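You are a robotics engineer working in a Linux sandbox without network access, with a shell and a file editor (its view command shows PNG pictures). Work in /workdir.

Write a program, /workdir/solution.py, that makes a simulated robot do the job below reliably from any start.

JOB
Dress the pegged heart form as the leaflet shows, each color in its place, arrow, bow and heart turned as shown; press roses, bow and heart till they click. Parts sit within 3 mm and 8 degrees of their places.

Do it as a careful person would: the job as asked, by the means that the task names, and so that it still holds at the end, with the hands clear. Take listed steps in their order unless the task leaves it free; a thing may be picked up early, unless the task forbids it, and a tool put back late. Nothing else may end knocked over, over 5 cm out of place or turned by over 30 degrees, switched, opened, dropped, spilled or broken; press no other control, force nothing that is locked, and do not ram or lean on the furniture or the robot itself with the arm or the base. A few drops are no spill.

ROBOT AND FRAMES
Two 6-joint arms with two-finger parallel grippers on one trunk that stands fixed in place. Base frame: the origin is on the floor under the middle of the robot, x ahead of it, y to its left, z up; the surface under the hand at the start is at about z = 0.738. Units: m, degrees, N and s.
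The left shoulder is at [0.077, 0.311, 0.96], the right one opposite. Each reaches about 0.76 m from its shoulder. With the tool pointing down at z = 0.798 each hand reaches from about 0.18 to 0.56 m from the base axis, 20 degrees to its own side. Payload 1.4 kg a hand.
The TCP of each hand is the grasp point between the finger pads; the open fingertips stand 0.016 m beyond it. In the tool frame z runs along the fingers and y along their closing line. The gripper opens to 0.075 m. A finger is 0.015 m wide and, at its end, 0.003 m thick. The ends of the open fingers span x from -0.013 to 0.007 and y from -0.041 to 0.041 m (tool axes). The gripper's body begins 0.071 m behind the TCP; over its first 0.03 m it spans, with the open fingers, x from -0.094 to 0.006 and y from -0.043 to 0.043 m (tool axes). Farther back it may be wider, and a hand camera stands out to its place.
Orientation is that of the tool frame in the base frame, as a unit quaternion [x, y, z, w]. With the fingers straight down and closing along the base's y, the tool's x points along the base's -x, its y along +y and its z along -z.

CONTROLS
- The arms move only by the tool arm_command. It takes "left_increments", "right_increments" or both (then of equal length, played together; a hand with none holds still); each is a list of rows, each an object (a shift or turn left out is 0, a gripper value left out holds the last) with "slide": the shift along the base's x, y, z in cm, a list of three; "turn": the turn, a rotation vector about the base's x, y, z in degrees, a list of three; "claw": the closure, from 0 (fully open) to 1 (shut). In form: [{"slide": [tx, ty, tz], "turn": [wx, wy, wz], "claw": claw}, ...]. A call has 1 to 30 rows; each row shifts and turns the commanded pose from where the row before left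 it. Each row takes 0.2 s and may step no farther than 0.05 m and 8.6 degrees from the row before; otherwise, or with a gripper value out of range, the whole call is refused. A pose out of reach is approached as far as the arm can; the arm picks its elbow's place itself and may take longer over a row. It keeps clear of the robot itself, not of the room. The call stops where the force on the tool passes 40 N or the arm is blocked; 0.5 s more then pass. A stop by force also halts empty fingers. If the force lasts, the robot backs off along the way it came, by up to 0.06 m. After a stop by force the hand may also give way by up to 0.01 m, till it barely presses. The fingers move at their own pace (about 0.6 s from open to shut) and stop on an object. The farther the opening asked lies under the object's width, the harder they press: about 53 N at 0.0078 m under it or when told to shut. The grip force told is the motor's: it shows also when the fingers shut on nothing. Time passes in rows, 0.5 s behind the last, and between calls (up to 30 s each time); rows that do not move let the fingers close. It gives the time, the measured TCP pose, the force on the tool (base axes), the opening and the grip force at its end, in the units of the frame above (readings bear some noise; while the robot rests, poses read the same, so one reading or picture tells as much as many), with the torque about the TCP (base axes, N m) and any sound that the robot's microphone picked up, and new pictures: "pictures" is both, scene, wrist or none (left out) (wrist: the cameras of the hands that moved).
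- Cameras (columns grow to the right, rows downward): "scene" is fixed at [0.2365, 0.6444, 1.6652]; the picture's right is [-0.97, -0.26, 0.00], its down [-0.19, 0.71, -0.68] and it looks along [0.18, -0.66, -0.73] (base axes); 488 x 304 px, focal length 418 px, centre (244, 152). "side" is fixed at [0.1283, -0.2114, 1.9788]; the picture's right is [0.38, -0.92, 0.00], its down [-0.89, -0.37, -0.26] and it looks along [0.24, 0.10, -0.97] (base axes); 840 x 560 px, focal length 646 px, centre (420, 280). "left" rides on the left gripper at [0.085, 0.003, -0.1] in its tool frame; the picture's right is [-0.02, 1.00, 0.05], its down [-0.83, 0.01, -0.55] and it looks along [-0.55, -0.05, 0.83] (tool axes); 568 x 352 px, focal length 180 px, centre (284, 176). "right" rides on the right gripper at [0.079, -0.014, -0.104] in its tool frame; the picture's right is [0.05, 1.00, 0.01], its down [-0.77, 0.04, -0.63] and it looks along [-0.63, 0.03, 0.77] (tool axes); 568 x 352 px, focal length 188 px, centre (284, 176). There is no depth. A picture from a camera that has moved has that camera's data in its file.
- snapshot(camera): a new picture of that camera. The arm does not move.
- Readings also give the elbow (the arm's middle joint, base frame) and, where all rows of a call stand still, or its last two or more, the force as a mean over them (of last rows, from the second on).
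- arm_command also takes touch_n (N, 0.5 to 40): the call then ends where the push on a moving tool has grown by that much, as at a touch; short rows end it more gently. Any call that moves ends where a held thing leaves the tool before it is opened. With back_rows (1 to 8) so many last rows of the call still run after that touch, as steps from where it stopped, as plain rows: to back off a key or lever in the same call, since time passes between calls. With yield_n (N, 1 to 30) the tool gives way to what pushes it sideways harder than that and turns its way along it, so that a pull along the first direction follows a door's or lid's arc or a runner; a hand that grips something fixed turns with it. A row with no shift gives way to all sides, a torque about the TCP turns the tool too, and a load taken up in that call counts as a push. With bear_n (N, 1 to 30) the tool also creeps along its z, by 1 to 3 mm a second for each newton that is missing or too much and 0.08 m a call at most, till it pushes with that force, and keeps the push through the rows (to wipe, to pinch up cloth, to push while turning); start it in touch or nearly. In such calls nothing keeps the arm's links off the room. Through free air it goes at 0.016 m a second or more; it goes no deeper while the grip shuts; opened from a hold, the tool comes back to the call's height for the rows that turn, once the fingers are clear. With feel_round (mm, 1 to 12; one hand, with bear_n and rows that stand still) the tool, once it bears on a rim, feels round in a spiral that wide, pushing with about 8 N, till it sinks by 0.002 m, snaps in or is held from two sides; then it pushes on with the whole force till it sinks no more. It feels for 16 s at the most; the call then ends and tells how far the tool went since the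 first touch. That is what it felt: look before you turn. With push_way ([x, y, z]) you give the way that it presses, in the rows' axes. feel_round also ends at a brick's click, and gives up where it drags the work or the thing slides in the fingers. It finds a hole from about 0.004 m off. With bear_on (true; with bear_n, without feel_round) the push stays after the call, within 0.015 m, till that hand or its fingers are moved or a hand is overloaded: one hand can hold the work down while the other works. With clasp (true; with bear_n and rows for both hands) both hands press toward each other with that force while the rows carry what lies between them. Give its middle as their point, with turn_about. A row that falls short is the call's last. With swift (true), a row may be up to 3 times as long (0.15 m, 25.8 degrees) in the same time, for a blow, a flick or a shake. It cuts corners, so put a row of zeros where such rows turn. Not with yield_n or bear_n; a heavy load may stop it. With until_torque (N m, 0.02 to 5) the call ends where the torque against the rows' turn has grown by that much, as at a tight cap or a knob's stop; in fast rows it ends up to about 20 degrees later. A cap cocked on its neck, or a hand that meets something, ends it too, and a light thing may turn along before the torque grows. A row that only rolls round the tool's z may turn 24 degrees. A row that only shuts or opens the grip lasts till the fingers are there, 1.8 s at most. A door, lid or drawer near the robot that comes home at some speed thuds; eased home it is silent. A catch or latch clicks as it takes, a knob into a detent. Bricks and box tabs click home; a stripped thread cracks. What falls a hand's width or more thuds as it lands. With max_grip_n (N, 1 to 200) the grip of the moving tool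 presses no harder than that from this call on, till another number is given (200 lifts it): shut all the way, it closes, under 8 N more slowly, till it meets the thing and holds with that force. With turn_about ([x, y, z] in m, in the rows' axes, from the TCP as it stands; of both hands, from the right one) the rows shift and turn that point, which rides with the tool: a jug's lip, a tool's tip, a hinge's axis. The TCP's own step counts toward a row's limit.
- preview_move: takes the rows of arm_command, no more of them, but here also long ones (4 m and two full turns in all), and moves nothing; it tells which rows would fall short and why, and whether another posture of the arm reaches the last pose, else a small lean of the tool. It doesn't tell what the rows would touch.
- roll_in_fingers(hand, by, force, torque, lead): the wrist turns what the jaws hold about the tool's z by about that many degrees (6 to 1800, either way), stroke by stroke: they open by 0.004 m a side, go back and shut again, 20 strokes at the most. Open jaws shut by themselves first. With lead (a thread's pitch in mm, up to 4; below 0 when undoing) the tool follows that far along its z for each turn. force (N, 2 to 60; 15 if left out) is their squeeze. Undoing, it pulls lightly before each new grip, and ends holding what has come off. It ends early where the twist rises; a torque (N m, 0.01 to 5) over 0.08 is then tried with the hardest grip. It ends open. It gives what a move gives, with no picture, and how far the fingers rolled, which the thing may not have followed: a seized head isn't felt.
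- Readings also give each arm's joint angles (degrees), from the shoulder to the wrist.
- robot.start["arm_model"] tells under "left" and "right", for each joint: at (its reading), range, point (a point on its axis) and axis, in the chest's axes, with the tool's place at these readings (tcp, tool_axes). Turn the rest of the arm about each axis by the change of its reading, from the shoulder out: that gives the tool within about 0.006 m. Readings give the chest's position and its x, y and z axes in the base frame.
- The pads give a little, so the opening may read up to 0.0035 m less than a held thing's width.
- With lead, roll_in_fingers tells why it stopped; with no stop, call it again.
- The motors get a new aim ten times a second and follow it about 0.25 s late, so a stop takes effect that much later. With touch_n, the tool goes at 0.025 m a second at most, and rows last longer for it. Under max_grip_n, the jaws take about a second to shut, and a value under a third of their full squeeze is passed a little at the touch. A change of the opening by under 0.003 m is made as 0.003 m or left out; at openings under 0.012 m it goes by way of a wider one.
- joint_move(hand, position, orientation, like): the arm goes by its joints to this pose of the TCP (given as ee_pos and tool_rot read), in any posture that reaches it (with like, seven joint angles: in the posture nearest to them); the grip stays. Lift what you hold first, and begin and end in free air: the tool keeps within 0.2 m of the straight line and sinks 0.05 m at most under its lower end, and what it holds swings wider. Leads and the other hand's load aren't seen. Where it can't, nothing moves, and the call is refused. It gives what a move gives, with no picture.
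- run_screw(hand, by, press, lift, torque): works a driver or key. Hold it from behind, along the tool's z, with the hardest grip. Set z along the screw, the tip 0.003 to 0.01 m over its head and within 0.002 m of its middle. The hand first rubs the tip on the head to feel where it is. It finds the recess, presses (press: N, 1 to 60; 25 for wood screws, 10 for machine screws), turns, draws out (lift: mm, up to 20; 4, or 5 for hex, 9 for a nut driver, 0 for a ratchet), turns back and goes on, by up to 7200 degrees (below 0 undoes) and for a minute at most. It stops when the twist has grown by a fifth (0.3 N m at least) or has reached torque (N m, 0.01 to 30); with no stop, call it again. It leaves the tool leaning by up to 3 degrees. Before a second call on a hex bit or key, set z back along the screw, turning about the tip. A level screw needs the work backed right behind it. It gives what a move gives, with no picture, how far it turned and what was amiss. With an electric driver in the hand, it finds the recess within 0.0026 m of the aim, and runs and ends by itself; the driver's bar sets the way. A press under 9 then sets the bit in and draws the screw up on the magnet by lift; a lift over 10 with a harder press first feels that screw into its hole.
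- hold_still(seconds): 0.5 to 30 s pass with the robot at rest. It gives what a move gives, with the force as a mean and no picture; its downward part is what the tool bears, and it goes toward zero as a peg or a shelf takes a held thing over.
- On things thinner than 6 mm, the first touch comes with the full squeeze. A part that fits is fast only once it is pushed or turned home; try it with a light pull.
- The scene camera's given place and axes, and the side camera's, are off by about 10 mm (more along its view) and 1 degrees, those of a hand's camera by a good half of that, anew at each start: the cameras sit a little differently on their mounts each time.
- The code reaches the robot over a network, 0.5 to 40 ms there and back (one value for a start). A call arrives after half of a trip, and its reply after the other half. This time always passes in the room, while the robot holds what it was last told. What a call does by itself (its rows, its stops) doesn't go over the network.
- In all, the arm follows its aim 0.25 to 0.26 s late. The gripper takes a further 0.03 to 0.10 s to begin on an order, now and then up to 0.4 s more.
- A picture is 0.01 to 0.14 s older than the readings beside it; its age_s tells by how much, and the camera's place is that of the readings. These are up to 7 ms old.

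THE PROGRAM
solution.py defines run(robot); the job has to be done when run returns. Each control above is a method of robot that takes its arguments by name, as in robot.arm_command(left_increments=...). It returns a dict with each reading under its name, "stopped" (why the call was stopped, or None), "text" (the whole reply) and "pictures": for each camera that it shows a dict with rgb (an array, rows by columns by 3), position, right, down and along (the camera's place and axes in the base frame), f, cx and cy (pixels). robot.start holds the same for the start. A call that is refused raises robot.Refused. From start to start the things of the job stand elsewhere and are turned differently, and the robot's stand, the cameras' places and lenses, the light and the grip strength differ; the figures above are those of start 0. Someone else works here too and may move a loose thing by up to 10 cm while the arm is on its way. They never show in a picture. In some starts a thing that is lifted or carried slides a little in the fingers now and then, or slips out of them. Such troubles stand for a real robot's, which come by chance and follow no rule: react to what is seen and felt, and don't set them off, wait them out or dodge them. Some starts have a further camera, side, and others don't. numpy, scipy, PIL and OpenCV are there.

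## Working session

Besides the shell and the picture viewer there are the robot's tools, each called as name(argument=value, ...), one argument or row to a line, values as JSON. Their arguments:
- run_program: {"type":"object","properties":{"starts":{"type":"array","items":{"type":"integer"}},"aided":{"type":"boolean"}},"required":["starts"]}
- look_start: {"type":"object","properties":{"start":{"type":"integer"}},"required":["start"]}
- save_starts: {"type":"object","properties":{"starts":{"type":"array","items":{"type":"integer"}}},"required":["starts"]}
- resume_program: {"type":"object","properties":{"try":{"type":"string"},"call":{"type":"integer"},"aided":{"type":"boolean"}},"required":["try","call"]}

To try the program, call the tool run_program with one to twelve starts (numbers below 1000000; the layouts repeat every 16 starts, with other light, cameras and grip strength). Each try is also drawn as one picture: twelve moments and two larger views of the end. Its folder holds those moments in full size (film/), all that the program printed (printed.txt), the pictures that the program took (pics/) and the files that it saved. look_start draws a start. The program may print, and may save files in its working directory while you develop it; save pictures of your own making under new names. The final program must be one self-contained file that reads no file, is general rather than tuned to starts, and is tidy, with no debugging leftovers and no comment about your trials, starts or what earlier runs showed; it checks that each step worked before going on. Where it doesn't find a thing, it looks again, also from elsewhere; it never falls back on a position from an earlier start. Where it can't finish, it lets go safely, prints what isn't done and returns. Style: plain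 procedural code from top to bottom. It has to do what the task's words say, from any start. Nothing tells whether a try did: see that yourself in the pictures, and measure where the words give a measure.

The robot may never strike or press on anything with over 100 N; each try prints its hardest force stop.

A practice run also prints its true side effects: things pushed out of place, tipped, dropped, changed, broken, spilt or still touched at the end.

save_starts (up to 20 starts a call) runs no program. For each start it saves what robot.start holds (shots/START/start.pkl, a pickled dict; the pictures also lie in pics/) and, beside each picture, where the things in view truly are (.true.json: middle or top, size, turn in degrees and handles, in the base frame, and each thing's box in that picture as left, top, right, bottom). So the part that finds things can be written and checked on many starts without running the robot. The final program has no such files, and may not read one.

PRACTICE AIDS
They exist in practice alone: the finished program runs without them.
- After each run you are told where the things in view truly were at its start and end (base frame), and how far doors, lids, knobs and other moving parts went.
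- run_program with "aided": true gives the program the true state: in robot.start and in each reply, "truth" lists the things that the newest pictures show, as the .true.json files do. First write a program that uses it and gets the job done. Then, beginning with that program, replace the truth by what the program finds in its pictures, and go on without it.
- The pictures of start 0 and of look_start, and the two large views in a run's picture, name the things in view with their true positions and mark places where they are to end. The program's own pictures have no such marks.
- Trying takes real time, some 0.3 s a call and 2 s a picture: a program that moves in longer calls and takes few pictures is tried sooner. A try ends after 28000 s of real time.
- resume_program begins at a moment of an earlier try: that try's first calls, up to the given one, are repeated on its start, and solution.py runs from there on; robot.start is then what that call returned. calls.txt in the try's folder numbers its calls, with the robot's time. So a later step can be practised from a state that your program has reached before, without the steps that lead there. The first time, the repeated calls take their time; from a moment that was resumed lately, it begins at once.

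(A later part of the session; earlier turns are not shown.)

run_program(
  starts=[0,4,9],
  aided=true,
)

```text
start 0: the program ran to its end; ended at 2397 s after 1174 calls; force stops 0; side effects: none; picture: runs/017_start0/film.png
truly, at the start (base frame, m): pegged heart form middle [0.439, -0.225, 0.761], turned -104.0 degrees; cupid arrow middle [0.414, -0.603, 0.757], turned -45.0 degrees; pop-on rose middle [0.673, 0.02, 0.757], turned -16.0 degrees; pop-on rose middle [0.517, 0.12, 0.765], turned 49.0 degrees; pop-on rose middle [0.466, 0.075, 0.765], turned -39.0 degrees; pop-on rose middle [0.307, -0.019, 0.765], turned 101.0 degrees; pop-on rose middle [0.58, 0.139, 0.765], turned 92.0 degrees; pop-on rose middle [0.509, 0.004, 0.765], turned 112.0 degrees; pop-on rose middle [0.447, 0.154, 0.765], turned -172.0 degrees; pop-on rose middle [0.367, 0.056, 0.765], turned -142.0 degrees; pop-on rose middle [0.469, 0.23, 0.757], turned -117.0 degrees; pop-on rose middle [0.568, -0.017, 0.765], turned -125.0 degrees; pop-on rose middle [0.376, 0.142, 0.765], turned -144.0 degrees; ribbon bow middle [0.468, -0.448, 0.755], turned -119.0 degrees; pop-on heart middle [0.368, -0.436, 0.754], turned 29.0 degrees; wreath project board middle [0.436, -0.214, 0.743], turned -99.0 degrees
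truly, at the end (base frame, m): pegged heart form middle [0.441, -0.225, 0.761], turned -104.0 degrees; cupid arrow middle [0.442, -0.251, 0.776], turned -80.0 degrees; pop-on rose middle [0.684, 0.014, 0.757], turned -8.0 degrees; pop-on rose middle [0.47, -0.115, 0.784], turned 23.0 degrees; pop-on rose middle [0.413, -0.336, 0.784], turned -106.0 degrees; pop-on rose middle [0.512, -0.346, 0.784], turned 62.0 degrees; pop-on rose middle [0.375, -0.169, 0.784], turned 50.0 degrees; pop-on rose middle [0.561, -0.153, 0.784], turned 81.0 degrees; pop-on rose middle [0.356, -0.243, 0.784], turned 78.0 degrees; pop-on rose middle [0.541, -0.301, 0.784], turned -147.0 degrees; pop-on rose middle [0.523, -0.116, 0.784], turned 146.0 degrees; pop-on rose middle [0.384, -0.29, 0.784], turned 180.0 degrees; pop-on rose middle [0.565, -0.207, 0.784], turned -107.0 degrees; ribbon bow middle [0.297, -0.372, 0.755], turned -173.0 degrees; pop-on heart middle [0.439, -0.465, 0.754], turned 39.0 degrees; wreath project board middle [0.436, -0.214, 0.743], turned -99.0 degrees
Trying again: the fingers did not close on the red rose
Trying again: the fingers did not close on the red rose
Trying again: the fingers did not close on the red rose
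Trying again: the fingers did not close on the red rose
Trying again: the fingers did not close on the red rose
Trying again: the fingers did not close on the red rose
Trying again: the cream rose does not go home
Trying again: the cream rose does not go home
Trying again: the pink rose does not go home
Trying again: the pink rose does not go home
Trying again: the arrow does not go home
Trying again: no bow in sight
Trying again: the bow does not go home
Trying again: the bow does not go home
Trying again: the fingers did not close on the bow
Trying again: the fingers did not close on the bow
Trying again: the fingers did not close on the bow
Trying again: the fingers did not close on the heart
Trying again: the fingers did not close on the heart
Trying again: the fingers did not close on the heart
Trying again: the fingers did not close on the heart
Trying again: the fingers did not close on the heart
Trying again: the fingers did not close on the heart

start 4: the program ran to its end; ended at 1208 s after 635 calls; force stops 0; side effects: none; picture: runs/017_start4/film.png
truly, at the start (base frame, m): pegged heart form middle [0.383, -0.168, 0.759], turned -99.0 degrees; cupid arrow middle [0.306, -0.48, 0.754], turned 177.0 degrees; pop-on rose middle [0.298, 0.181, 0.763], turned -164.0 degrees; pop-on rose middle [0.311, 0.098, 0.763], turned -157.0 degrees; pop-on rose middle [0.606, 0.081, 0.754], turned 179.0 degrees; pop-on rose middle [0.295, 0.032, 0.763], turned -16.0 degrees; pop-on rose middle [0.536, 0.125, 0.763], turned -146.0 degrees; pop-on rose middle [0.358, 0.008, 0.763], turned -175.0 degrees; pop-on rose middle [0.384, 0.089, 0.763], turned -85.0 degrees; pop-on rose middle [0.516, 0.059, 0.763], turned 162.0 degrees; pop-on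 rose middle [0.476, 0.11, 0.763], turned 87.0 degrees; pop-on rose middle [0.583, 0.196, 0.754], turned -26.0 degrees; pop-on rose middle [0.431, 0.026, 0.763], turned 90.0 degrees; ribbon bow middle [0.478, -0.625, 0.744], turned -32.0 degrees; pop-on heart middle [0.257, -0.421, 0.752], turned -30.0 degrees; wreath project board middle [0.365, -0.172, 0.74], turned -100.0 degrees
truly, at the end (base frame, m): pegged heart form middle [0.382, -0.168, 0.759], turned -99.0 degrees; cupid arrow middle [0.385, -0.193, 0.773], turned -74.0 degrees; pop-on rose middle [0.4, -0.057, 0.781], turned 157.0 degrees; pop-on rose middle [0.366, -0.278, 0.781], turned 117.0 degrees; pop-on rose middle [0.27, -0.151, 0.781], turned 137.0 degrees; pop-on rose middle [0.492, -0.086, 0.781], turned -12.0 degrees; pop-on rose middle [0.313, -0.119, 0.781], turned 95.0 degrees; pop-on rose middle [0.302, -0.193, 0.781], turned 164.0 degrees; pop-on rose middle [0.463, -0.278, 0.781], turned -101.0 degrees; pop-on rose middle [0.501, -0.138, 0.781], turned -143.0 degrees; pop-on rose middle [0.333, -0.236, 0.781], turned 50.0 degrees; pop-on rose middle [0.451, -0.054, 0.781], turned -41.0 degrees; pop-on rose middle [0.486, -0.232, 0.781], turned 103.0 degrees; ribbon bow middle [0.46, -0.18, 0.771], turned -99.0 degrees; pop-on heart middle [0.387, -0.196, 0.782], turned -76.0 degrees; wreath project board middle [0.365, -0.172, 0.74], turned -100.0 degrees
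Trying again: the cream rose does not go home
Trying again: the pink rose does not go home
Trying again: the fingers did not close on the bow
Trying again: the fingers did not close on the bow

start 9: the program ran to its end; ended at 2724 s after 1011 calls; force stops 0; side effects: roses leaflet is still touched; picture: runs/017_start9/film.png
truly, at the start (base frame, m): pegged heart form middle [0.347, -0.33, 0.754], turned -99.0 degrees; cupid arrow middle [0.304, -0.731, 0.746], turned -29.0 degrees; pop-on rose middle [0.431, -0.038, 0.758], turned -77.0 degrees; pop-on rose middle [0.237, -0.109, 0.758], turned -124.0 degrees; pop-on rose middle [0.345, -0.123, 0.758], turned 39.0 degrees; pop-on rose middle [0.528, -0.129, 0.758], turned -122.0 degrees; pop-on rose middle [0.358, 0.118, 0.75], turned -83.0 degrees; pop-on rose middle [0.427, 0.05, 0.758], turned -6.0 degrees; pop-on rose middle [0.251, 0.032, 0.758], turned -141.0 degrees; pop-on rose middle [0.438, -0.155, 0.758], turned -157.0 degrees; pop-on rose middle [0.317, -0.046, 0.758], turned 70.0 degrees; pop-on rose middle [0.535, 0.01, 0.758], turned 45.0 degrees; pop-on rose middle [0.331, 0.051, 0.758], turned 96.0 degrees; ribbon bow middle [0.388, -0.537, 0.748], turned -118.0 degrees; pop-on heart middle [0.306, -0.573, 0.747], turned -85.0 degrees; wreath project board middle [0.348, -0.312, 0.735], turned -98.0 degrees
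truly, at the end (base frame, m): pegged heart form middle [0.372, -0.327, 0.754], turned -101.0 degrees; cupid arrow middle [0.304, -0.731, 0.746], turned -29.0 degrees; pop-on rose middle [0.351, -0.443, 0.778], turned -141.0 degrees; pop-on rose middle [0.255, -0.305, 0.778], turned -133.0 degrees; pop-on rose middle [0.395, -0.212, 0.778], turned 25.0 degrees; pop-on rose middle [0.286, -0.351, 0.778], turned 158.0 degrees; pop-on rose middle [0.301, -0.273, 0.778], turned -104.0 degrees; pop-on rose middle [0.453, -0.446, 0.778], turned -42.0 degrees; pop-on rose middle [0.491, -0.246, 0.778], turned 118.0 degrees; pop-on rose middle [0.438, -0.155, 0.758], turned -157.0 degrees; pop-on rose middle [0.317, -0.046, 0.758], turned 70.0 degrees; pop-on rose middle [0.535, 0.01, 0.758], turned 45.0 degrees; pop-on rose middle [0.331, 0.051, 0.758], turned 96.0 degrees; ribbon bow middle [0.388, -0.537, 0.748], turned -118.0 degrees; pop-on heart middle [0.306, -0.573, 0.747], turned -85.0 degrees; wreath leaflet middle [0.686, -0.331, 0.858], turned -102.0 degrees
Trying again: the fingers did not close on the pink rose
Trying again: no way to take the arrow
Trying again: no way to take the arrow
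Trying again: no way to take the arrow
Trying again: no way to take the arrow
Trying again: no way to take the arrow
Trying again: no way to take the arrow
Trying again: no bow in sight
Trying again: no bow in sight
Trying again: no bow in sight
Trying again: no bow in sight
Trying again: no bow in sight
Trying again: no bow in sight
Trying again: no heart in sight
Trying again: no heart in sight
Trying again: no heart in sight
Trying again: no heart in sight
Trying again: no heart in sight
Trying again: no heart in sight
```

```bash
cd /workdir && wc -l src/* && cat src/10_base.py src/15_shapes.py src/20_arm.py
```

```text
  114 src/10_base.py
   86 src/15_shapes.py
  218 src/20_arm.py
  141 src/25_space.py
  209 src/30_vision.py
  140 src/40_calib.py
  102 src/45_survey.py
  101 src/50_parts.py
  229 src/55_find.py
  176 src/60_plan.py
  168 src/70_handle.py
   88 src/80_job.py
 1772 total
"""Dresses the pegged heart form with roses, arrow, bow and heart, as the leaflet shows.

Poses are 4 x 4 matrices in the base frame. Shapes are given in mm for a kit of nominal size;
the size of the kit at hand is measured.
"""
import itertools

import cv2
import numpy as np
from scipy.optimize import least_squares
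from scipy.spatial.transform import Rotation

MM = 0.001
DEG = np.pi / 180
UP = np.array([0.0, 0.0, 1.0])
DOWN = np.diag([-1.0, 1.0, -1.0])
inv = np.linalg.inv
norm = np.linalg.norm


# ---------------------------------------------------------------- geometry

def spin(axis, angle):
    """Rotation matrix about the x (0), y (1) or z (2) axis."""
    c, s = np.cos(angle), np.sin(angle)
    if axis == 0:
        return np.array([[1, 0, 0], [0, c, -s], [0, s, c]])
    if axis == 1:
        return np.array([[c, 0, s], [0, 1, 0], [-s, 0, c]])
    return np.array([[c, -s, 0], [s, c, 0], [0, 0, 1]])


def frame(point, rotation=np.eye(3)):
    pose = np.eye(4)
    pose[:3, :3] = rotation
    pose[:3, 3] = point
    return pose


def rotation_of(vector):
    return cv2.Rodrigues(np.array(vector, float))[0]


def vector_of(rotation):
    return Rotation.from_matrix(rotation).as_rotvec()


def twist(change):
    """Pose from a shift and a rotation vector."""
    return frame(change[:3], rotation_of(change[3:6]))


def nudged(pose, change):
    """The pose shifted along, and turned about its own origin round, the base axes."""
    return frame(pose[:3, 3] + change[:3], rotation_of(change[3:6]) @ pose[:3, :3])


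def between(start, end):
    """The change that nudges one pose to another."""
    return np.r_[end[:3, 3] - start[:3, 3], vector_of(end[:3, :3] @ start[:3, :3].T)]


def raised(pose, height):
    return frame(pose[:3, 3] + height * UP, pose[:3, :3])


def carry(pose, points):
    return np.asarray(points) @ pose[:3, :3].T + pose[:3, 3]


def heading(pose):
    return np.arctan2(pose[1, 0], pose[0, 0])


def lean(pose):
    return np.arccos(np.clip(pose[2, 2], -1, 1))


def wrap(angle):
    return (angle + np.pi) % (2 * np.pi) - np.pi


def unit(vectors):
    return vectors / (norm(vectors, axis=-1, keepdims=True) + 1e-12)


def jacobian(function, x, step=1e-5):
    value = function(x)
    return value, np.array([(function(x + step * e) - value) / step for e in np.eye(len(x))]).T


def circle(radius, centre=(0, 0), count=24):
    angles = np.arange(count) * 2 * np.pi / count
    return np.c_[np.cos(angles), np.sin(angles)] * radius + centre


def layers(outline, *heights):
    """Copies of a flat outline at the given heights."""
    return np.vstack([np.c_[outline, np.full(len(outline), float(z))] for z in heights])


def depth_in(outline, point):
    """How far a point lies inside an outline, seen from above."""
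    return cv2.pointPolygonTest(outline, (float(point[0]), float(point[1])), True)


def box(xs, ys, zs):
    return np.array(list(itertools.product(xs, ys, zs)), float)


def turned(*profile):
    """Corners of a round body, from its radii and their heights."""
    return np.vstack([layers(circle(radius), height) for radius, height in profile])


# ---------------------------------------------------------------- the kit

# The form's frame lies in its top face, with y from the tip to the lobes. Leaves (x, y, slant) and pegs
# run anticlockwise from the tip.
RIGHT_LEAVES = np.array([[20.1, -100.6, -31.3], [60.3, -60.4, -59.2], [99.9, -19.5, -29.6], [125.2, 28.2, -26.5],
                         [117.4, 79.4, 43.6], [77.2, 112.1, 58.0], [25.5, 109.5, -52.4]])
LEAVES = np.vstack([RIGHT_LEAVES, RIGHT_LEAVES[::-1] * [-1, 1, -1]])
RIGHT_PEGS = np.array([[0, -120.6], [40.2, -80.4], [80.4, -40.2], [119.3, 1.1], [131.2, 55.3], [103.6, 103.5],
                       [50.8, 120.8], [0, 98.4]])
PEGS = np.vstack([RIGHT_PEGS, RIGHT_PEGS[6:0:-1] * [-1, 1]])
PEG_RADIUS, PEG_HEIGHT, FORM_HEIGHT = 2.5, 10, 20
LOBE_CENTRE, LOBE_RADIUS, HALF_BAND = np.array([54.9, 43.4]), 77.1, 22.0


def band_line(offset, sweep=115, length=0.98):
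    """Points and outward normals along the form's band, that far outside its middle line."""
    angles = np.linspace(-45, sweep, 16) * DEG
    normals = np.c_[np.cos(angles), np.sin(angles)]
    points = LOBE_CENTRE + normals * (LOBE_RADIUS + offset)
    run = np.linspace(0.05, length, 14)[:, None] * (LOBE_CENTRE[0] + LOBE_RADIUS * normals[0, 0])
    points, normals = np.vstack([points, points[0] - run]), np.vstack([normals, normals[0] + 0 * run])
    return np.vstack([points, points * [-1, 1]]), np.vstack([normals, normals * [-1, 1]])


def form_edges():
    """The edges in the form's top face: for each kind its map's name, points and outward normals."""
    t = np.linspace(-0.75, 0.75, 6)
    points, normals = [], []
    for (x, y, slant), side in itertools.product(LEAVES, (1, -1)):
        turn = spin(2, slant * DEG)[:2, :2]
        points.append(np.c_[16.5 * t, side * 7 * (1 - t * t)] @ turn.T + [x, y])
        normals.append(unit(np.c_[14 * t / 16.5, side + 0 * t]) @ turn.T)
    outer, inner = band_line(HALF_BAND), band_line(-HALF_BAND, 125, 0.85)
    return [("green", layers(np.vstack(points), 0), layers(np.vstack(normals), 0)),
            ("warm", layers(np.vstack([outer[0], inner[0]]), 0), layers(np.vstack([outer[1], -inner[1]]), 0))]


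FORM_EDGES = form_edges()

# A part's frame lies in its bottom face, at its hole; the arrow's lies under its peg, with x toward the head.
# Its shape is a list of convex pieces, each with the name of the map in which it stands out.
HEART_LOBE = np.array([[6, -15.3], [21.9, 0.3], [24.8, 6.4], [25.5, 9.7], [25.2, 13.1], [24, 16.3], [22, 19.2],
                       [19.2, 21.4], [16, 22.7], [12.5, 22.9], [9.2, 22.1], [6.2, 20.5], [3.8, 18.4], [2, 15.8],
                       [0, 9.7], [0, -15.3]])
BOW_LOOP = np.array([[9.9, 5.3], [28.3, 6.6], [32.6, 2.7], [34.4, -11.7], [29.2, -18.2], [7.8, -4.8]])
BOW_TAIL = np.array([[9.1, -7.5], [25.1, -39.9], [16.7, -36.5], [13.2, -44.5], [2.1, -11.4]])
FEATHER = np.array([[-156.4, 0], [-168.3, 19.4], [-139.7, 19.4], [-127.8, 8.2], [-127.8, 0]])
SHAFT = np.linspace(-127.8, 132.2, 9)
ARROW_TOP, ARROW_HOLES = 11.7, np.array([[116.0, 0], [-116.0, 0]])
BLOOM_WIDTH, BLOOM_HEIGHT = 44, 27
ROSE_TILTS = {0: 0.0, 30: 0.25, 62: 0.15, 105: 0.25, 148: 0.15, 180: 0.15}    # how a rose may lie, and how unlikely that is
SHAPES = {
    "rose": [("dark green", turned((11.5, 0), (11.5, 14.1))),
             ("pale", turned((11.5, 14.1), (22.5, 27), (17.6, 33), (7, 38)))],
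    "heart": [("red", layers(outline, 0, 15))
              for outline in (HEART_LOBE, HEART_LOBE * [-1, 1], [[6, -15.3], [-6, -15.3], [0, -22.9], [0, 0]])],
    "bow": [("teal", turned((8.6, 0), (10.5, 12), (9.9, 17), (7, 21.5)))]
    + [("teal", layers(BOW_LOOP * [side, 1], 0.4, 16.8)) for side in (1, -1)]
    + [("teal", layers(BOW_TAIL[corners] * [side, 1], 1.8, 2.6))
       for side in (1, -1) for corners in ([0, 1, 2, 4], [0, 2, 3, 4])],
    "arrow": [("pale", layers([[a, 8.2], [b, 8.2], [a, -8.2], [b, -8.2]], ARROW_TOP)) for a, b in zip(SHAFT, SHAFT[1:])]
    + [("pale", layers(outline, ARROW_TOP))
       for outline in (FEATHER, FEATHER * [1, -1], [[132.2, 20.2], [132.2, -20.2], [168.2, 0]])]
    + [("dark", layers(circle(2.8, hole), ARROW_TOP + 0.01)) for hole in ARROW_HOLES]}
MATERIALS = {"red rose": "red", "pink rose": "pale", "cream rose": "pale", "heart": "red", "bow": "teal", "arrow": "pale"}

# The room that a part takes, as round-ended bars: the two ends, the radius, bottom and top.
BULK = {"rose": [((0, 0), (0, 0), 12, 0, 38), ((0, 0), (0, 0), 18, 16, 36), ((0, 0), (0, 0), 22.5, 22, 33)],
        "heart": [((-12, 10), (12, 10), 13.5, 0, 15), ((0, -11), (0, 0), 12, 0, 15)],
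        "bow": [((-22, -5), (22, -5), 13, 0, 17), ((0, 0), (0, 0), 10.5, 0, 22), ((-13, -32), (13, -32), 12, 0, 2.5)],
        "arrow": [((-160, 0), (160, 0), 8.2, 0, 12), ((-152, 0), (-143, 0), 22, 0, 12), ((142, 0), (142, 0), 21, 0, 12),
                  ((0, 0), (0, 0), 2.5, 0, 21)],
        "form": [(a, b, HALF_BAND, -FORM_HEIGHT, 0) for a, b in zip(PEGS, np.roll(PEGS, 1, 0))]
        + [(peg, peg, PEG_RADIUS, 0, PEG_HEIGHT) for peg in PEGS]}

TABLE_HEIGHT, BOARD_THICKNESS = 0.738, 8.7 * MM    # the first is only a guess to begin the measuring with
LEAFLET_WIDTH, LEAFLET_HEIGHT, LEAFLET_LEAN = 0.4, 0.3, 25 * DEG

# The leaflet's steps: which part goes where in the form's frame (x, y, z in mm, turn).
ARROW_RUN, ARROW_MIDDLE = PEGS[4] - PEGS[12], (PEGS[4] + PEGS[12]) / 2
STEPS = [(colour + " rose", (*PEGS[peg], 0, 0))
         for colour, pegs in (("red", (3, 11, 0)), ("cream", (5, 9, 1, 13)), ("pink", (6, 8, 2, 10))) for peg in pegs]
STEPS += [("arrow", (*ARROW_MIDDLE, 0, np.arctan2(ARROW_RUN[1], ARROW_RUN[0]))), ("bow", (*PEGS[7], 0, 0)),
          ("heart", (*ARROW_MIDDLE, ARROW_TOP, 0))]


# ---------------------------------------------------------------- arms

LINKS = np.array([[0, 0, 0], [20, 0, 0], [0, 0, 264], [245, 0, 60], [0, 0, -74], [0, 0, 0]]) * MM
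AXES = (2, 1, 1, 1, 0, 2)
WRIST_TO_TCP = np.array([44, 0, 166.3]) * MM
LOWEST = np.array([-140, -88, -72, -178, -88, -118]) * DEG
HIGHEST = np.array([140, 118, 85, -2, 88, 118]) * DEG
FRICTION = np.array([0.35, 1.05, 1.1, 0.8, 0.5, 0.6]) * DEG        # by how much a joint trails its aim
BACKLASH = np.array([0.17, 0.09, 0.03, 0.05, 0.12, 0.07]) * DEG    # by how much a link trails its motor
FLEX = np.array([0, 0.06, 0.15, 0.3, 0.17, 0]) * DEG               # per N m of the arm's own weight
STIFFNESS = np.array([80, 80, 80, 10, 10, 10])                     # N m for each radian off the aim
OPENING = 75 * MM


def chain(arm, joints):
    """Tool pose, joint places and joint axes of the ideal arm."""
    point, rotation, places, axes = arm["base"], np.eye(3), [], []
    for link, axis, angle in zip(LINKS, AXES, joints):
        point = point + rotation @ link
        rotation = rotation @ spin(axis, angle)
        places.append(point)
        axes.append(rotation[:, axis])
    rotation = rotation @ DOWN
    return frame(point + rotation @ WRIST_TO_TCP, rotation), np.array(places), np.array(axes)


def stance_of(arm, pose):
    """A tool pose as the arm's swing, the wrist's reach and height, and its pitch, yaw and roll."""
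    wrist = pose[:3, 3] - pose[:3, :3] @ WRIST_TO_TCP - arm["base"]
    swing = np.arctan2(wrist[1], wrist[0])
    m = spin(2, -swing) @ pose[:3, :3] @ DOWN
    pitch = np.arctan2(m[0, 2], m[2, 2])
    reach = np.hypot(wrist[0], wrist[1]) - LINKS[1, 0] - LINKS[4, 2] * np.sin(pitch)
    height = wrist[2] - LINKS[4, 2] * np.cos(pitch)
    return np.array([swing, reach, height, pitch, -np.arcsin(np.clip(m[1, 2], -1, 1)), np.arctan2(m[1, 0], m[1, 1])])


def joints_of(stance):
    """Joint angles of a stance; out of reach, those of the arm stretched toward it."""
    swing, reach, height, pitch, yaw, roll = stance
    upper, fore = LINKS[2, 2], np.hypot(LINKS[3, 0], LINKS[3, 2])
    bend = np.arccos(np.clip((reach ** 2 + height ** 2 - upper ** 2 - fore ** 2) / (2 * upper * fore), -1, 1))
    shoulder = np.arctan2(reach, height) - np.arctan2(fore * np.sin(bend), upper + fore * np.cos(bend))
    elbow = bend - np.arctan2(LINKS[3, 0], LINKS[3, 2])
    return np.array([swing, shoulder, elbow, pitch - shoulder - elbow, yaw, roll])


def joint_room(joints):
    """How far the joint nearest to an end of its range is from it."""
    return min((joints - LOWEST).min(), (HIGHEST - joints).min())


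def weight_torques(arm, joints):
    pose, places, axes = chain(arm, joints)
    middles = np.vstack([(places[1:4] + places[2:5]) / 2, places[4] + 0.055 * pose[:3, 2]])
    borne = np.array([1.3, 1.0, 0.45, 1.0]) * 9.8 * (np.arange(6)[:, None] <= np.array([1, 2, 3, 5]))
    lever = borne @ middles - borne.sum(1)[:, None] * places
    return axes[:, 1] * lever[:, 0] - axes[:, 0] * lever[:, 1]


def joint_errors(arm, joints, slack, errors):
    return errors[:6] + (FLEX + np.r_[0, errors[9:13], 0]) * weight_torques(arm, joints) - BACKLASH * slack


def true_pose(arm, joints, slack=0.0, errors=None):
    """Where the tool truly is at these readings, by the arm's measured errors."""
    errors = arm["errors"] if errors is None else errors
    pose = chain(arm, joints + joint_errors(arm, joints, slack, errors))[0]
    pose[:3, 3] += errors[6:9]
    return pose


def readings_for(arm, pose):
    """The joint readings at which the tool truly has this pose."""
    joints = joints_of(stance_of(arm, frame(pose[:3, 3] - arm["errors"][6:9], pose[:3, :3])))
    return joints - joint_errors(arm, joints, 0.0, arm["errors"])


def motion_matrix(arm, joints, point):
    """Shift of a point that rides with the tool, and the tool's turn, for a turn of each joint."""
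    _, places, axes = chain(arm, joints)
    return np.vstack([np.cross(axes, point - places).T, axes.T])


def take_readings(arm, reply):
    name = arm["name"]
    signs = [-1, 1, 1, 1, 1, 1] if name == "left" else [1, 1, 1, 1, -1, -1]
    joints = (np.delete(reply[name + "_joint angles"], 2) - [0, 0, 90, 90, 90, 0]) * DEG * signs
    read = frame(reply[name + "_ee_pos"], Rotation.from_quat(reply[name + "_tool_rot"]).as_matrix())
    chest = frame(reply["chest position"], Rotation.from_matrix(np.transpose(reply["chest axes"])).as_matrix())
    read = frame(arm["chest"]) @ inv(chest) @ read
    pose = chain(arm, joints)[0]
    weights = np.repeat([5.0, 0.5], 3)
    system = np.vstack([weights[:, None] * motion_matrix(arm, joints, pose[:3, 3]), np.eye(6)])
    joints = joints + np.linalg.lstsq(system, np.r_[weights * between(pose, read), np.zeros(6)], rcond=None)[0]
    arm["slack"] = np.clip(arm["slack"] + (joints - arm.get("joints", joints)) / BACKLASH, -1, 1)
    arm.update(joints=joints, width=reply[name + "_gripper_width"], force=np.array(reply[name + "_ft_force"]))
    arm["pose"] = true_pose(arm, joints, arm["slack"])
    if arm["load"]:
        arm["load"]["pose"] = arm["pose"] @ arm["grip"]
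    arm["picture"] = reply.get("pictures", {}).get(name)
    arm["clicks"] += "snap" in reply["text"] or "click" in reply["text"]


def new_arm(robot, name):
    start = robot.start
    foot = start["arm_model"][name]["point"][0]
    arm = dict(robot=robot, name=name, side=1 if name == "left" else -1, errors=np.zeros(13), slack=np.zeros(6),
               base=np.array(start["chest position"]) + [foot[0], foot[1], 0], chest=start["chest position"],
               clicks=0, load=None, lead=np.array([FRICTION, FRICTION]), balance=np.ones(3, np.float32))
    take_readings(arm, start)
    picture = arm["picture"]
    axes = Rotation.from_matrix(np.array([picture["right"], picture["down"], picture["along"]]).T).as_matrix()
    arm["mount"] = inv(chain(arm, arm["joints"])[0]) @ frame(picture["position"], axes)
    arm["aim"] = arm["joints"].copy()
    return arm


def rows_for(arm, aims):
    """Rows that take the commanded pose through these joint aims."""
    rows, last = [], arm["aim"]
    for aim in aims:
        for count in itertools.count(1):
            poses = [chain(arm, last + (aim - last) * i / count)[0] for i in range(count + 1)]
            steps = [between(a, b) for a, b in zip(poses, poses[1:])]
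            if all(norm(step[:3]) < 0.048 and norm(step[3:]) < 8.4 * DEG for step in steps):
                break
        rows += [dict(slide=(step[:3] * 100).tolist(), turn=(step[3:] / DEG).tolist()) for step in steps]
        last = aim
    return rows


def command(arm, aims, width=None, rest=0, picture=False, **options):
    """Plays joint aims, then rests for some rows. A stop of the robot is raised."""
    aims = [np.clip(aim, LOWEST + 0.3 * DEG, HIGHEST - 0.3 * DEG) for aim in aims]
    rows = rows_for(arm, aims) + [{} for _ in range(rest)]
    if width is not None:
        rows[0]["claw"] = float(np.clip(1 - width / OPENING, 0, 1))
    for first in range(0, len(rows), 30):
        if picture and first + 30 >= len(rows):
            options["pictures"] = "wrist"
        reply = arm["robot"].arm_command(**{arm["name"] + "_increments": rows[first:first + 30]}, **options)
        take_readings(arm, reply)
        if reply["stopped"]:
            reset_aim(arm)
            raise RuntimeError(reply["stopped"])
    if aims:
        arm["aim"] = aims[-1]


def reset_aim(arm):
    """Makes the commanded pose known again after a stop."""
    arm["aim"] = np.clip(arm["joints"], LOWEST + DEG, HIGHEST - DEG)
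    pose = chain(arm, arm["aim"])[0]
    try:
        take_readings(arm, arm["robot"].joint_move(hand=arm["name"], position=pose[:3, 3].tolist(),
                                                   orientation=Rotation.from_matrix(pose[:3, :3]).as_quat().tolist()))
    except arm["robot"].Refused:
        arm["aim"] = arm["joints"].copy()


def follow(arm, path, **options):
    """Goes through joint readings, aiming each joint ahead by what its friction holds back."""
    aims, last, lead = [], arm["joints"], np.clip(arm["aim"] - arm["joints"], -FRICTION, FRICTION)
    for joints in path:
        lead = np.where(np.abs(joints - last) > 0.05 * DEG, FRICTION * np.sign(joints - last), 0.8 * lead)
        aims.append(joints + lead)
        last = joints
    return command(arm, aims, **options)


def glide(arm, goal, step=0.012, **options):
    """Takes the tool along a straight line."""
    start = arm["pose"]
    change = between(start, goal)
    count = int(max(norm(change[:3]) / step, norm(change[3:]) / (5 * DEG))) + 1
    return follow(arm, [readings_for(arm, nudged(start, change * (i + 1) / count)) for i in range(count)], **options)


def shift_joints(arm, change):
    """Turns some joints a little, and leaves all of them without strain, so that none creeps on.

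    Learns by how much each joint has to be led in each direction."""
    goal, way = arm["joints"] + change, (np.int32(change > 0), np.arange(6))
    command(arm, [goal + np.sign(change) * arm["lead"][way]] * 3 + [goal])
    short = (goal - arm["joints"]) * np.sign(change)
    arm["lead"][way] = np.clip(arm["lead"][way] + np.where(short > 0.7 * abs(change), 0.1 * DEG, 0) + 0.5 * short,
                               0.4 * FRICTION, 2.2 * FRICTION)


def wrist_change(arm, grip, goal, lever, way):
    """The wrist's turns that put a frame which rides with the tool on the line through a goal, and its heading right.

    The line runs along the given way, or else as the shoulder would carry the frame. The heading counts as at the
    end of the lever. Gives the turns, the miss that each of them mends, and by how much the frame rises."""
    pose = arm["pose"] @ grip
    motion, off = motion_matrix(arm, arm["joints"], pose[:3, 3]), between(pose, goal)
    way = motion[:3, 1] if way is None else way
    misses = np.array([[1, 0, -way[0] / way[2], 0, 0, 0], [0, 1, -way[1] / way[2], 0, 0, 0], [0, 0, 0, 0, 0, lever]])
    effect = misses @ motion * [0, 0, 0, 1, 1, lever > 0]
    change = np.linalg.lstsq(effect, misses @ off, rcond=1e-6)[0]
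    return change, np.abs(change) * norm(effect, axis=0), motion[2] @ change


def steer(arm, grip, goal, lever, tolerance, way=None):
    """Lines a frame up with a goal by the wrist alone, whose joints move finely."""
    arm["lead"] = (arm["lead"] + FRICTION) / 2
    for _ in range(10):
        change, misses, rise = wrist_change(arm, grip, goal, lever, way)
        if misses.max() < tolerance:
            return
        lack = goal[2, 3] + 1.5 * MM - (arm["pose"] @ grip)[2, 3] - min(rise, 0)
        if way is None and lack > 0:
            change = np.eye(6)[1] * (lack + 1.5 * MM) / motion_matrix(arm, arm["joints"], goal[:3, 3])[2, 1]
        else:
            change = np.clip(change * (misses > 0.5 * tolerance), -6 * DEG, 6 * DEG)
        shift_joints(arm, change)
```

```bash
cd /workdir && cat src/25_space.py src/60_plan.py
```

```text
# ---------------------------------------------------------------- keeping clear

def tool_turn(yaw, tilt=0.0, bank=0.0):
    """The hand pointing down and facing the yaw, with its fingers tilted ahead and banked sideways."""
    return spin(2, yaw) @ spin(0, bank) @ spin(1, -tilt) @ DOWN


def bearing(arm, point):
    return np.arctan2(point[1] - arm["base"][1], point[0] - arm["base"][0])


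def block(pose, half_sizes, radius=0.0):
    """An obstacle: a box, widened by a radius along its x and y."""
    return np.r_[inv(pose)[:3].ravel(), half_sizes, radius]


def blocks_of(kind, pose, scale):
    blocks = []
    for a, b, radius, bottom, top in BULK[kind]:
        run, size = np.subtract(b, a), scale * MM
        middle = frame(np.r_[a + run / 2, (bottom + top) / 2] * size, spin(2, np.arctan2(run[1], run[0])))
        blocks.append(block(pose @ middle, np.array([norm(run), 0, top - bottom]) * size / 2, radius * size))
    return blocks


def gaps_to(blocks, balls):
    """For each block, its distance from the nearest ball (x, y, z, radius)."""
    blocks = np.asarray(blocks)
    local = blocks[:, :12].reshape(-1, 3, 4) @ np.c_[balls[:, :3], np.ones(len(balls))].T
    x, y, z = (np.abs(local) - blocks[:, 12:15, None]).transpose(1, 0, 2)
    flat = np.hypot(x.clip(0), y.clip(0)) + np.maximum(x, y).clip(None, 0) - blocks[:, 15:]
    return (np.hypot(flat.clip(0), z.clip(0)) + np.maximum(flat, z).clip(None, 0) - balls[:, 3]).min(1)


def finger_balls():
    z = np.array([16, 8, 0, -8, -16, -26, -36, -46, -56, -70])
    thick, back = np.interp(-z, [-16, 6, 16, 51, 56], [3, 5, 7, 22, 24]), np.interp(-z, [-16, 31, 65], [-8, -45, -68])
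    edge = np.interp(-z, [31, 72], [3, 24])
    corners = [(8 + 0 * z, 0 * z), (8 + 0 * z, thick), (back, 0 * z), (back, edge), (4 + back / 2, (thick + edge) / 2)]
    return np.vstack([np.c_[x, y, z, 0 * z] for x, y in corners]) * MM


FINGER = finger_balls()
PALM = np.array([[x, y, -91, 20] for x in (-14, -44, -74) for y in (-34, 0, 34)]
                + [[-44, 0, -130, 32], [-44, 0, -166, 45], [20, 0, -112, 12], [50, 0, -108, 12]]) * MM


def arm_balls(arm, joints, width):
    """The arm and its hand as balls."""
    pose = true_pose(arm, joints)
    finger = FINGER + [0, width / 2, 0, 0]
    hand = np.vstack([finger, finger * [1, -1, 1, 1], PALM, np.r_[arm["mount"][:3, 3], 20 * MM]])
    _, shoulder, elbow, wrist = chain(arm, joints)[1][:4]
    limbs = np.vstack([np.linspace(shoulder, elbow, 5)[3:], np.linspace(elbow, wrist, 5)[1:]])
    return np.vstack([np.c_[carry(pose, hand[:, :3]), hand[:, 3]], np.c_[limbs, np.full(len(limbs), 50 * MM)]])


def part_balls(kind, pose, scale):
    """Points on a part's surface."""
    points = np.vstack([layers(circle(radius, centre, 8), bottom, top) for a, b, radius, bottom, top in BULK[kind]
                        for centre in np.linspace(a, b, 1 + int(norm(np.subtract(a, b)) / 20))])
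    return np.c_[carry(pose, points * scale * MM), np.zeros(len(points))]


def other_arm(world, arm):
    return world["arms"]["left" if arm["name"] == "right" else "right"]


def obstacles(world, arm, apart_from=()):
    """All that an arm has to keep clear of."""
    other = other_arm(world, arm)
    chest = (arm["base"] + other["base"]) / 2
    blocks = [block(frame([0, 0, world["table"] - 0.5]), [2, 2, 0.5]),
              block(frame(chest - [0.06, 0, 0.13]), [0.16, 0.435, 0.036]),
              block(frame(chest - [0.06, 0, 0]), [0, 0, 1], 0.04)] + world["furniture"]
    blocks += [block(frame(each["base"] - [0, 0, 0.03]), [0, 0, 0.08], 0.05) for each in (arm, other)]
    if not any(thing is other for thing in apart_from):
        balls = arm_balls(other, other["joints"], other["width"])[2 * len(FINGER):]
        blocks += [block(frame(ball[:3]), [0, 0, ball[3]], ball[3]) for ball in balls]
        blocks.append(block(other["pose"] @ frame([-0.02, 0, -0.028]), [0.03, 0.055, 0.044]))
    if "scale" in world:
        blocks += blocks_of("form", world["form"], world["scale"])
    for part in world["parts"]:
        if part is not arm["load"] and not any(part is thing for thing in apart_from):
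            blocks += blocks_of(part["kind"], part["pose"], world["scale"])
    return np.array(blocks)


def clearance(world, arm, blocks, joints, width):
    balls = arm_balls(arm, joints, width)
    if arm["load"]:
        balls = np.vstack([balls, part_balls(arm["load"]["kind"], true_pose(arm, joints) @ arm["grip"], world["scale"])])
    return gaps_to(blocks, balls).min()


def stance_path(arm, stances):
    """Joint readings, a row apart, along straight lines between stances."""
    path = []
    for a, b in zip(stances, stances[1:]):
        rows = max(np.hypot((b[0] - a[0]) * (max(a[1], b[1]) + 0.05), norm(b[1:3] - a[1:3])) / 0.04,
                   (abs(b[0] - a[0] + b[5] - a[5]) + norm(b[3:5] - a[3:5])) / (7.5 * DEG))
        for share in np.linspace(0, 1, int(np.ceil(rows)) + 1)[1:]:
            stance = a + (b - a) * share
            stance[1] = min(stance[1], np.sqrt(max(0.5155 ** 2 - stance[2] ** 2, 0)))
            path.append(joints_of(stance))
    return path


def travel(world, arm, goal, width=None, rest=1, **options):
    """Takes the hand through free air to a pose: directly, or else up, across and down."""
    blocks, span = obstacles(world, arm), max(arm["width"], width or 0)
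    ends = [stance_of(arm, chain(arm, joints)[0]) for joints in (arm["joints"], readings_for(arm, goal))]
    heights = [pose[2, 3] - world["table"] for pose in (arm["pose"], goal)]
    best = None
    for height, reach in ((0, 1), (0.14, 1), (0.19, 1), (0.19, 0.3), (0.25, 0.25), (0.32, 0.22)):
        above = [end + np.eye(6)[2] * max(height - now, 0) for end, now in zip(ends, heights)]
        drawn_in = [np.r_[end[0], min(end[1], reach), end[2:]] for end in above]
        across = stance_path(arm, [above[0], drawn_in[0], drawn_in[1], above[1]])
        path = stance_path(arm, [ends[0], above[0]]) + across + stance_path(arm, [above[1], ends[1]])
        checks = [joints_of(above[0])] + across
        checks += [(a + b) / 2 for a, b in zip(checks, checks[1:])]
        room = min(clearance(world, arm, blocks, joints, span) for joints in checks)
        if best is None or room > best[0] + 2 * MM:
            best = room, path
        if room > 0.022:
            break
    if best[0] < 0:
        raise RuntimeError("the arm's way is not free")
    path = [arm["joints"]] + best[1]
    if len(path) > 1:
        path.insert(-1, 0.3 * path[-2] + 0.7 * path[-1])
        path.insert(1, 0.6 * path[0] + 0.4 * path[1])
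    return follow(arm, path[1:] or path, width=width, rest=rest, **options)


def park(world, arm):
    point = arm["base"] + [0.19, 0.2 * arm["side"], 0.03]
    if norm(arm["pose"][:3, 3] - point) > 0.04:
        travel(world, arm, frame(point, tool_turn(bearing(arm, point))), rest=0)


# ---------------------------------------------------------------- choosing grasps

# Ways to grip the flat parts: the point between the fingers (mm), the fingertips' height, the hand's heading
# in the part's frame, the part's width there, and a cost.
GRIPS = {"heart": [((0, 0), 4, 0, 45, 0.1), ((-6.2, 3.3), 4, 44.4, 44, 0), ((6.2, 3.3), 4, -44.4, 44, 0),
                   ((0, 9), 4, 90, 51, 0.8)],
         "bow": [((0, 0), 6.5, 0, 21, 0), ((0, 0), 6.5, 15, 21, 0.4), ((0, 0), 6.5, -15, 21, 0.4),
                 ((0, -8), 5, 90, 68.5, 1.5), ((24.7, -3.5), 6, -32, 20, 2.5), ((-24.7, -3.5), 6, 32, 20, 2.5)],
         "arrow": [((x, 0), 3.5, 0, 16.4, 0) for x in (0, 25, -25, 45, -45, 65, -65)]}


def grasps(world, arm, kind, pose):
    """Tool poses that hold a part which lies so, each with the part's width there and a cost."""
    size = world["scale"] * MM
    if kind != "rose":
        for ((x, y), tip, yaw, width, cost), back, tilt in itertools.product(GRIPS[kind], (0, 180), range(-20, 46, 5)):
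            height = (tip + 15 * np.cos(tilt * DEG) + 7 * abs(np.sin(tilt * DEG))) * MM
            if width * size < OPENING - 4 * MM:
                yield (pose @ frame([x * size, y * size, height], tool_turn((yaw + back) * DEG, tilt * DEG)),
                       width * size, cost + ((tilt - 5) / 30) ** 2)
        return
    point = carry(pose, UP * BLOOM_HEIGHT * size)
    ground = part_balls("rose", pose, world["scale"])[:, 2].min()
    if np.sin(lean(pose)) < 0.2:
        yaws = bearing(arm, point) + np.arange(-105, 106, 15) * DEG
    else:
        yaws = np.arctan2(pose[1, 2], pose[0, 2]) + np.array([0, np.pi])
    for yaw, tilt in itertools.product(yaws, [*range(-45 if lean(pose) > 0.2 else -20, 46, 5), 48]):
        tool = frame(point, tool_turn(yaw, tilt * DEG))
        sunk = ground + 4 * MM - carry(tool, FINGER[:, :3])[:, 2].min()
        back = max(sunk / np.cos(tilt * DEG), 6 * MM if tilt > 40 else 0)
        yield tool @ frame([0, 0, -back]), BLOOM_WIDTH * size, 0


def opening_for(width):
    return min(width + 12 * MM, OPENING)


def awkwardness(arm, blocks, tool, width):
    """The cost of coming down to a tool pose; infinite where the arm can't."""
    joints = readings_for(arm, tool)
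    room = np.minimum(joints - LOWEST, HIGHEST - joints) - np.array([2, 2, 2, 4, 4, 4]) * DEG
    if room.min() < 0:
        return np.inf
    balls = arm_balls(arm, joints, opening_for(width))
    gaps = gaps_to(blocks, balls)
    near = blocks[gaps < 0.06]
    if gaps.min() < 1 * MM or min(gaps_to(near, balls + [0, 0, up, 0]).min() for up in (0.012, 0.025, 0.04)) < 1 * MM:
        return np.inf
    return (3 * np.exp(-gaps / (4 * MM)).sum() + np.exp(-room / (10 * DEG)).sum()
            + 0.3 * (joints[5] / (90 * DEG)) ** 2 + (joints[4] / (40 * DEG)) ** 2)


def holds(world, arm, part, pose):
    """The ways for an arm to pick up a part that lies so, cheapest first: cost, tool pose, width."""
    blocks, best = obstacles(world, arm, (part, *world["arms"].values())), {}
    for index, (tool, width, cost) in enumerate(grasps(world, arm, part["kind"], pose)):
        cost += awkwardness(arm, blocks, tool, width)
        key = tuple(np.round(pose[:3, 2] @ tool[:3, :3] * 20)) if part["kind"] == "rose" else index
        if cost < best.get(key, (np.inf,))[0]:
            best[key] = cost, tool, width
    return sorted(best.values(), key=lambda hold: hold[0])


def setting(arm, blocks, kind, grip, width, target):
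    """The best way to bring a held part to a target: the cost, and the part's pose, which for a rose may be turned."""
    targets = [target]
    if kind == "rose":
        ahead = heading(target @ inv(grip)) + np.pi
        targets = [nudged(target, np.r_[0, 0, 0, 0, 0, bearing(arm, target[:3, 3]) - ahead + turn])
                   for turn in np.arange(-105, 106, 15) * DEG]
    return min(((awkwardness(arm, blocks, each @ inv(grip), width), each) for each in targets), key=lambda way: way[0])


def slant_of(grip):
    """The hand's tilt at which a rose that it holds so is upright."""
    return np.arctan2(-grip[0, 2], -grip[2, 2])


def direct_move(world, part, pose, target):
    """The best way for one arm to take a part from a pose to its place, or None."""
    moves = []
    for arm in world["arms"].values() if lean(pose) < 15 * DEG else ():
        blocks = obstacles(world, arm, (part, *world["arms"].values()))
        for cost, tool, width in holds(world, arm, part, pose):
            grip = inv(tool) @ pose
            if part["kind"] == "rose":
                # The camera has to see the socket under the bloom.
                slant = slant_of(grip) / DEG
                cost += ((slant - 22) / (18 if slant > 22 else 10)) ** 2 if 3 < slant < 50 else np.inf
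            if part["kind"] == "arrow":
                # The camera should look down on the nearer hole.
                cost += ((grip[0, 3] + 0.045) / 0.04) ** 2
            if cost < min([move["cost"] for move in moves], default=np.inf):
                extra, goal = setting(arm, blocks, part["kind"], grip, width, target)
                if extra < np.inf:
                    moves.append(dict(cost=cost + extra, arm=arm, part=part, grip=grip, width=width, goal=goal))
    return min(moves, key=lambda move: move["cost"], default=None)


def free_spots(world, part):
    """Level poses on the board or the table with room round them for this part, in random order."""
    kind, chance = part["kind"], world["chance"]
    blocks = obstacles(world, world["arms"]["left"], (part, *world["arms"].values()))[1:]
    low, high = world["board outline"].min(0) - 0.12, world["board outline"].max(0) + 0.12
    for _ in range(4000):
        pose = resting(world, kind, np.r_[chance.uniform(low, high), 0], spin(2, chance.uniform(0, 2 * np.pi)))
        balls = part_balls(kind, pose, world["scale"])
        rim = cv2.convexHull(np.float32(balls[:, :2]))[:, 0]
        depths = np.array([depth_in(world["board outline"], point) for point in rim])
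        if ((depths.min() > 0.012 or depths.max() < -0.012) and gaps_to(blocks, balls).min() > 0.022
                and min(depth_in(world["table outline"], point) for point in rim) > 0.05):
            yield pose


def laying(world, arm, blocks, part, grip, width, spot, upset):
    """The best way to set a held part down at a spot: the cost, its pose when let go, and that in which it will lie.

    A rose is set upright; one that is upset is turned far enough to tip onto its side."""
    if part["kind"] != "rose":
        return awkwardness(arm, blocks, spot @ inv(grip), width), spot, spot
    slant, ways = slant_of(grip), [(np.inf, spot, spot)]
    tilts = np.sign(slant) * np.array([48, 42, 36, 30]) * DEG if upset else [slant - np.clip(slant, -6 * DEG, 6 * DEG)]
    for tilt, turn in itertools.product(tilts, np.arange(-100, 101, 25) * DEG):
        pose = resting(world, "rose", spot[:3, 3], tool_turn(bearing(arm, spot[:3, 3]) + turn, tilt) @ grip[:3, :3])
        if lean(pose) < 103 * DEG:
            cost = awkwardness(arm, blocks, raised(pose, 2 * MM) @ inv(grip), width) + (lean(pose) / (80 * DEG)) ** 6
            tipped = spin(2, np.arctan2(pose[1, 2], pose[0, 2])) @ spin(1, 62 * DEG)
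            ways.append((cost, pose, resting(world, "rose", spot[:3, 3], tipped) if upset else spot))
    return min(ways, key=lambda way: way[0])


def onward_cost(world, part, pose, target):
    """How hard it will be to go on with a part that lies so."""
    if lean(pose) > 15 * DEG:
        return min([cost + (slant_of(inv(tool) @ pose) / (30 * DEG)) ** 2 for arm in world["arms"].values()
                    for cost, tool, _ in holds(world, arm, part, pose)], default=np.inf)
    move = direct_move(world, part, pose, target)
    if move:
        return move["cost"]
    off = between(pose, target)
    return 30 + 30 * norm(off[:3]) + 10 * abs(off[5]) * (part["kind"] != "rose")


def relay_move(world, part, target):
    """The best way to put a part down where it can be taken better, or None. It may be in a hand already."""
    upset, takings, moves = lean(part["pose"]) > 115 * DEG, [], []
    for arm in world["arms"].values():
        blocks = obstacles(world, arm, (part, *world["arms"].values()))
        if arm["load"] is part:
            takings = [(0, arm, blocks, arm["grip"], arm["width"])]
            upset = part["kind"] == "rose" and abs(slant_of(arm["grip"])) > 70 * DEG
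            break
        takings += [(cost, arm, blocks, inv(tool) @ part["pose"], width)
                    for cost, tool, width in holds(world, arm, part, part["pose"])[:25]]
    for spot in itertools.islice(free_spots(world, part), 250 if takings else 0):
        best = dict(cost=np.inf)
        for cost, arm, blocks, grip, width in sorted(takings, key=lambda taking: taking[0]):
            if cost + 1 < best["cost"] and norm((spot[:3, 3] - arm["base"])[:2]) < 0.66:
                extra, goal, rest = laying(world, arm, blocks, part, grip, width, spot, upset)
                if cost + extra < best["cost"]:
                    best = dict(cost=cost + extra, arm=arm, part=part, grip=grip, width=width, goal=goal, rest=rest)
        least = min([move["cost"] for move in moves], default=np.inf)
        if best["cost"] < np.inf:
            best["cost"] += 2 * norm(spot[:3, 3] - part["pose"][:3, 3])
            best["cost"] += onward_cost(world, part, best["rest"], target) if best["cost"] < least else 0
            moves.append(best)
        if len(moves) > 20 and least < 25:
            break
    return min([move for move in moves if move["cost"] < np.inf], key=lambda move: move["cost"], default=None)


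def place_of(world, spot):
    return frame(np.array(spot[:3]) * world["scale"] * MM, spin(2, spot[3]))
```

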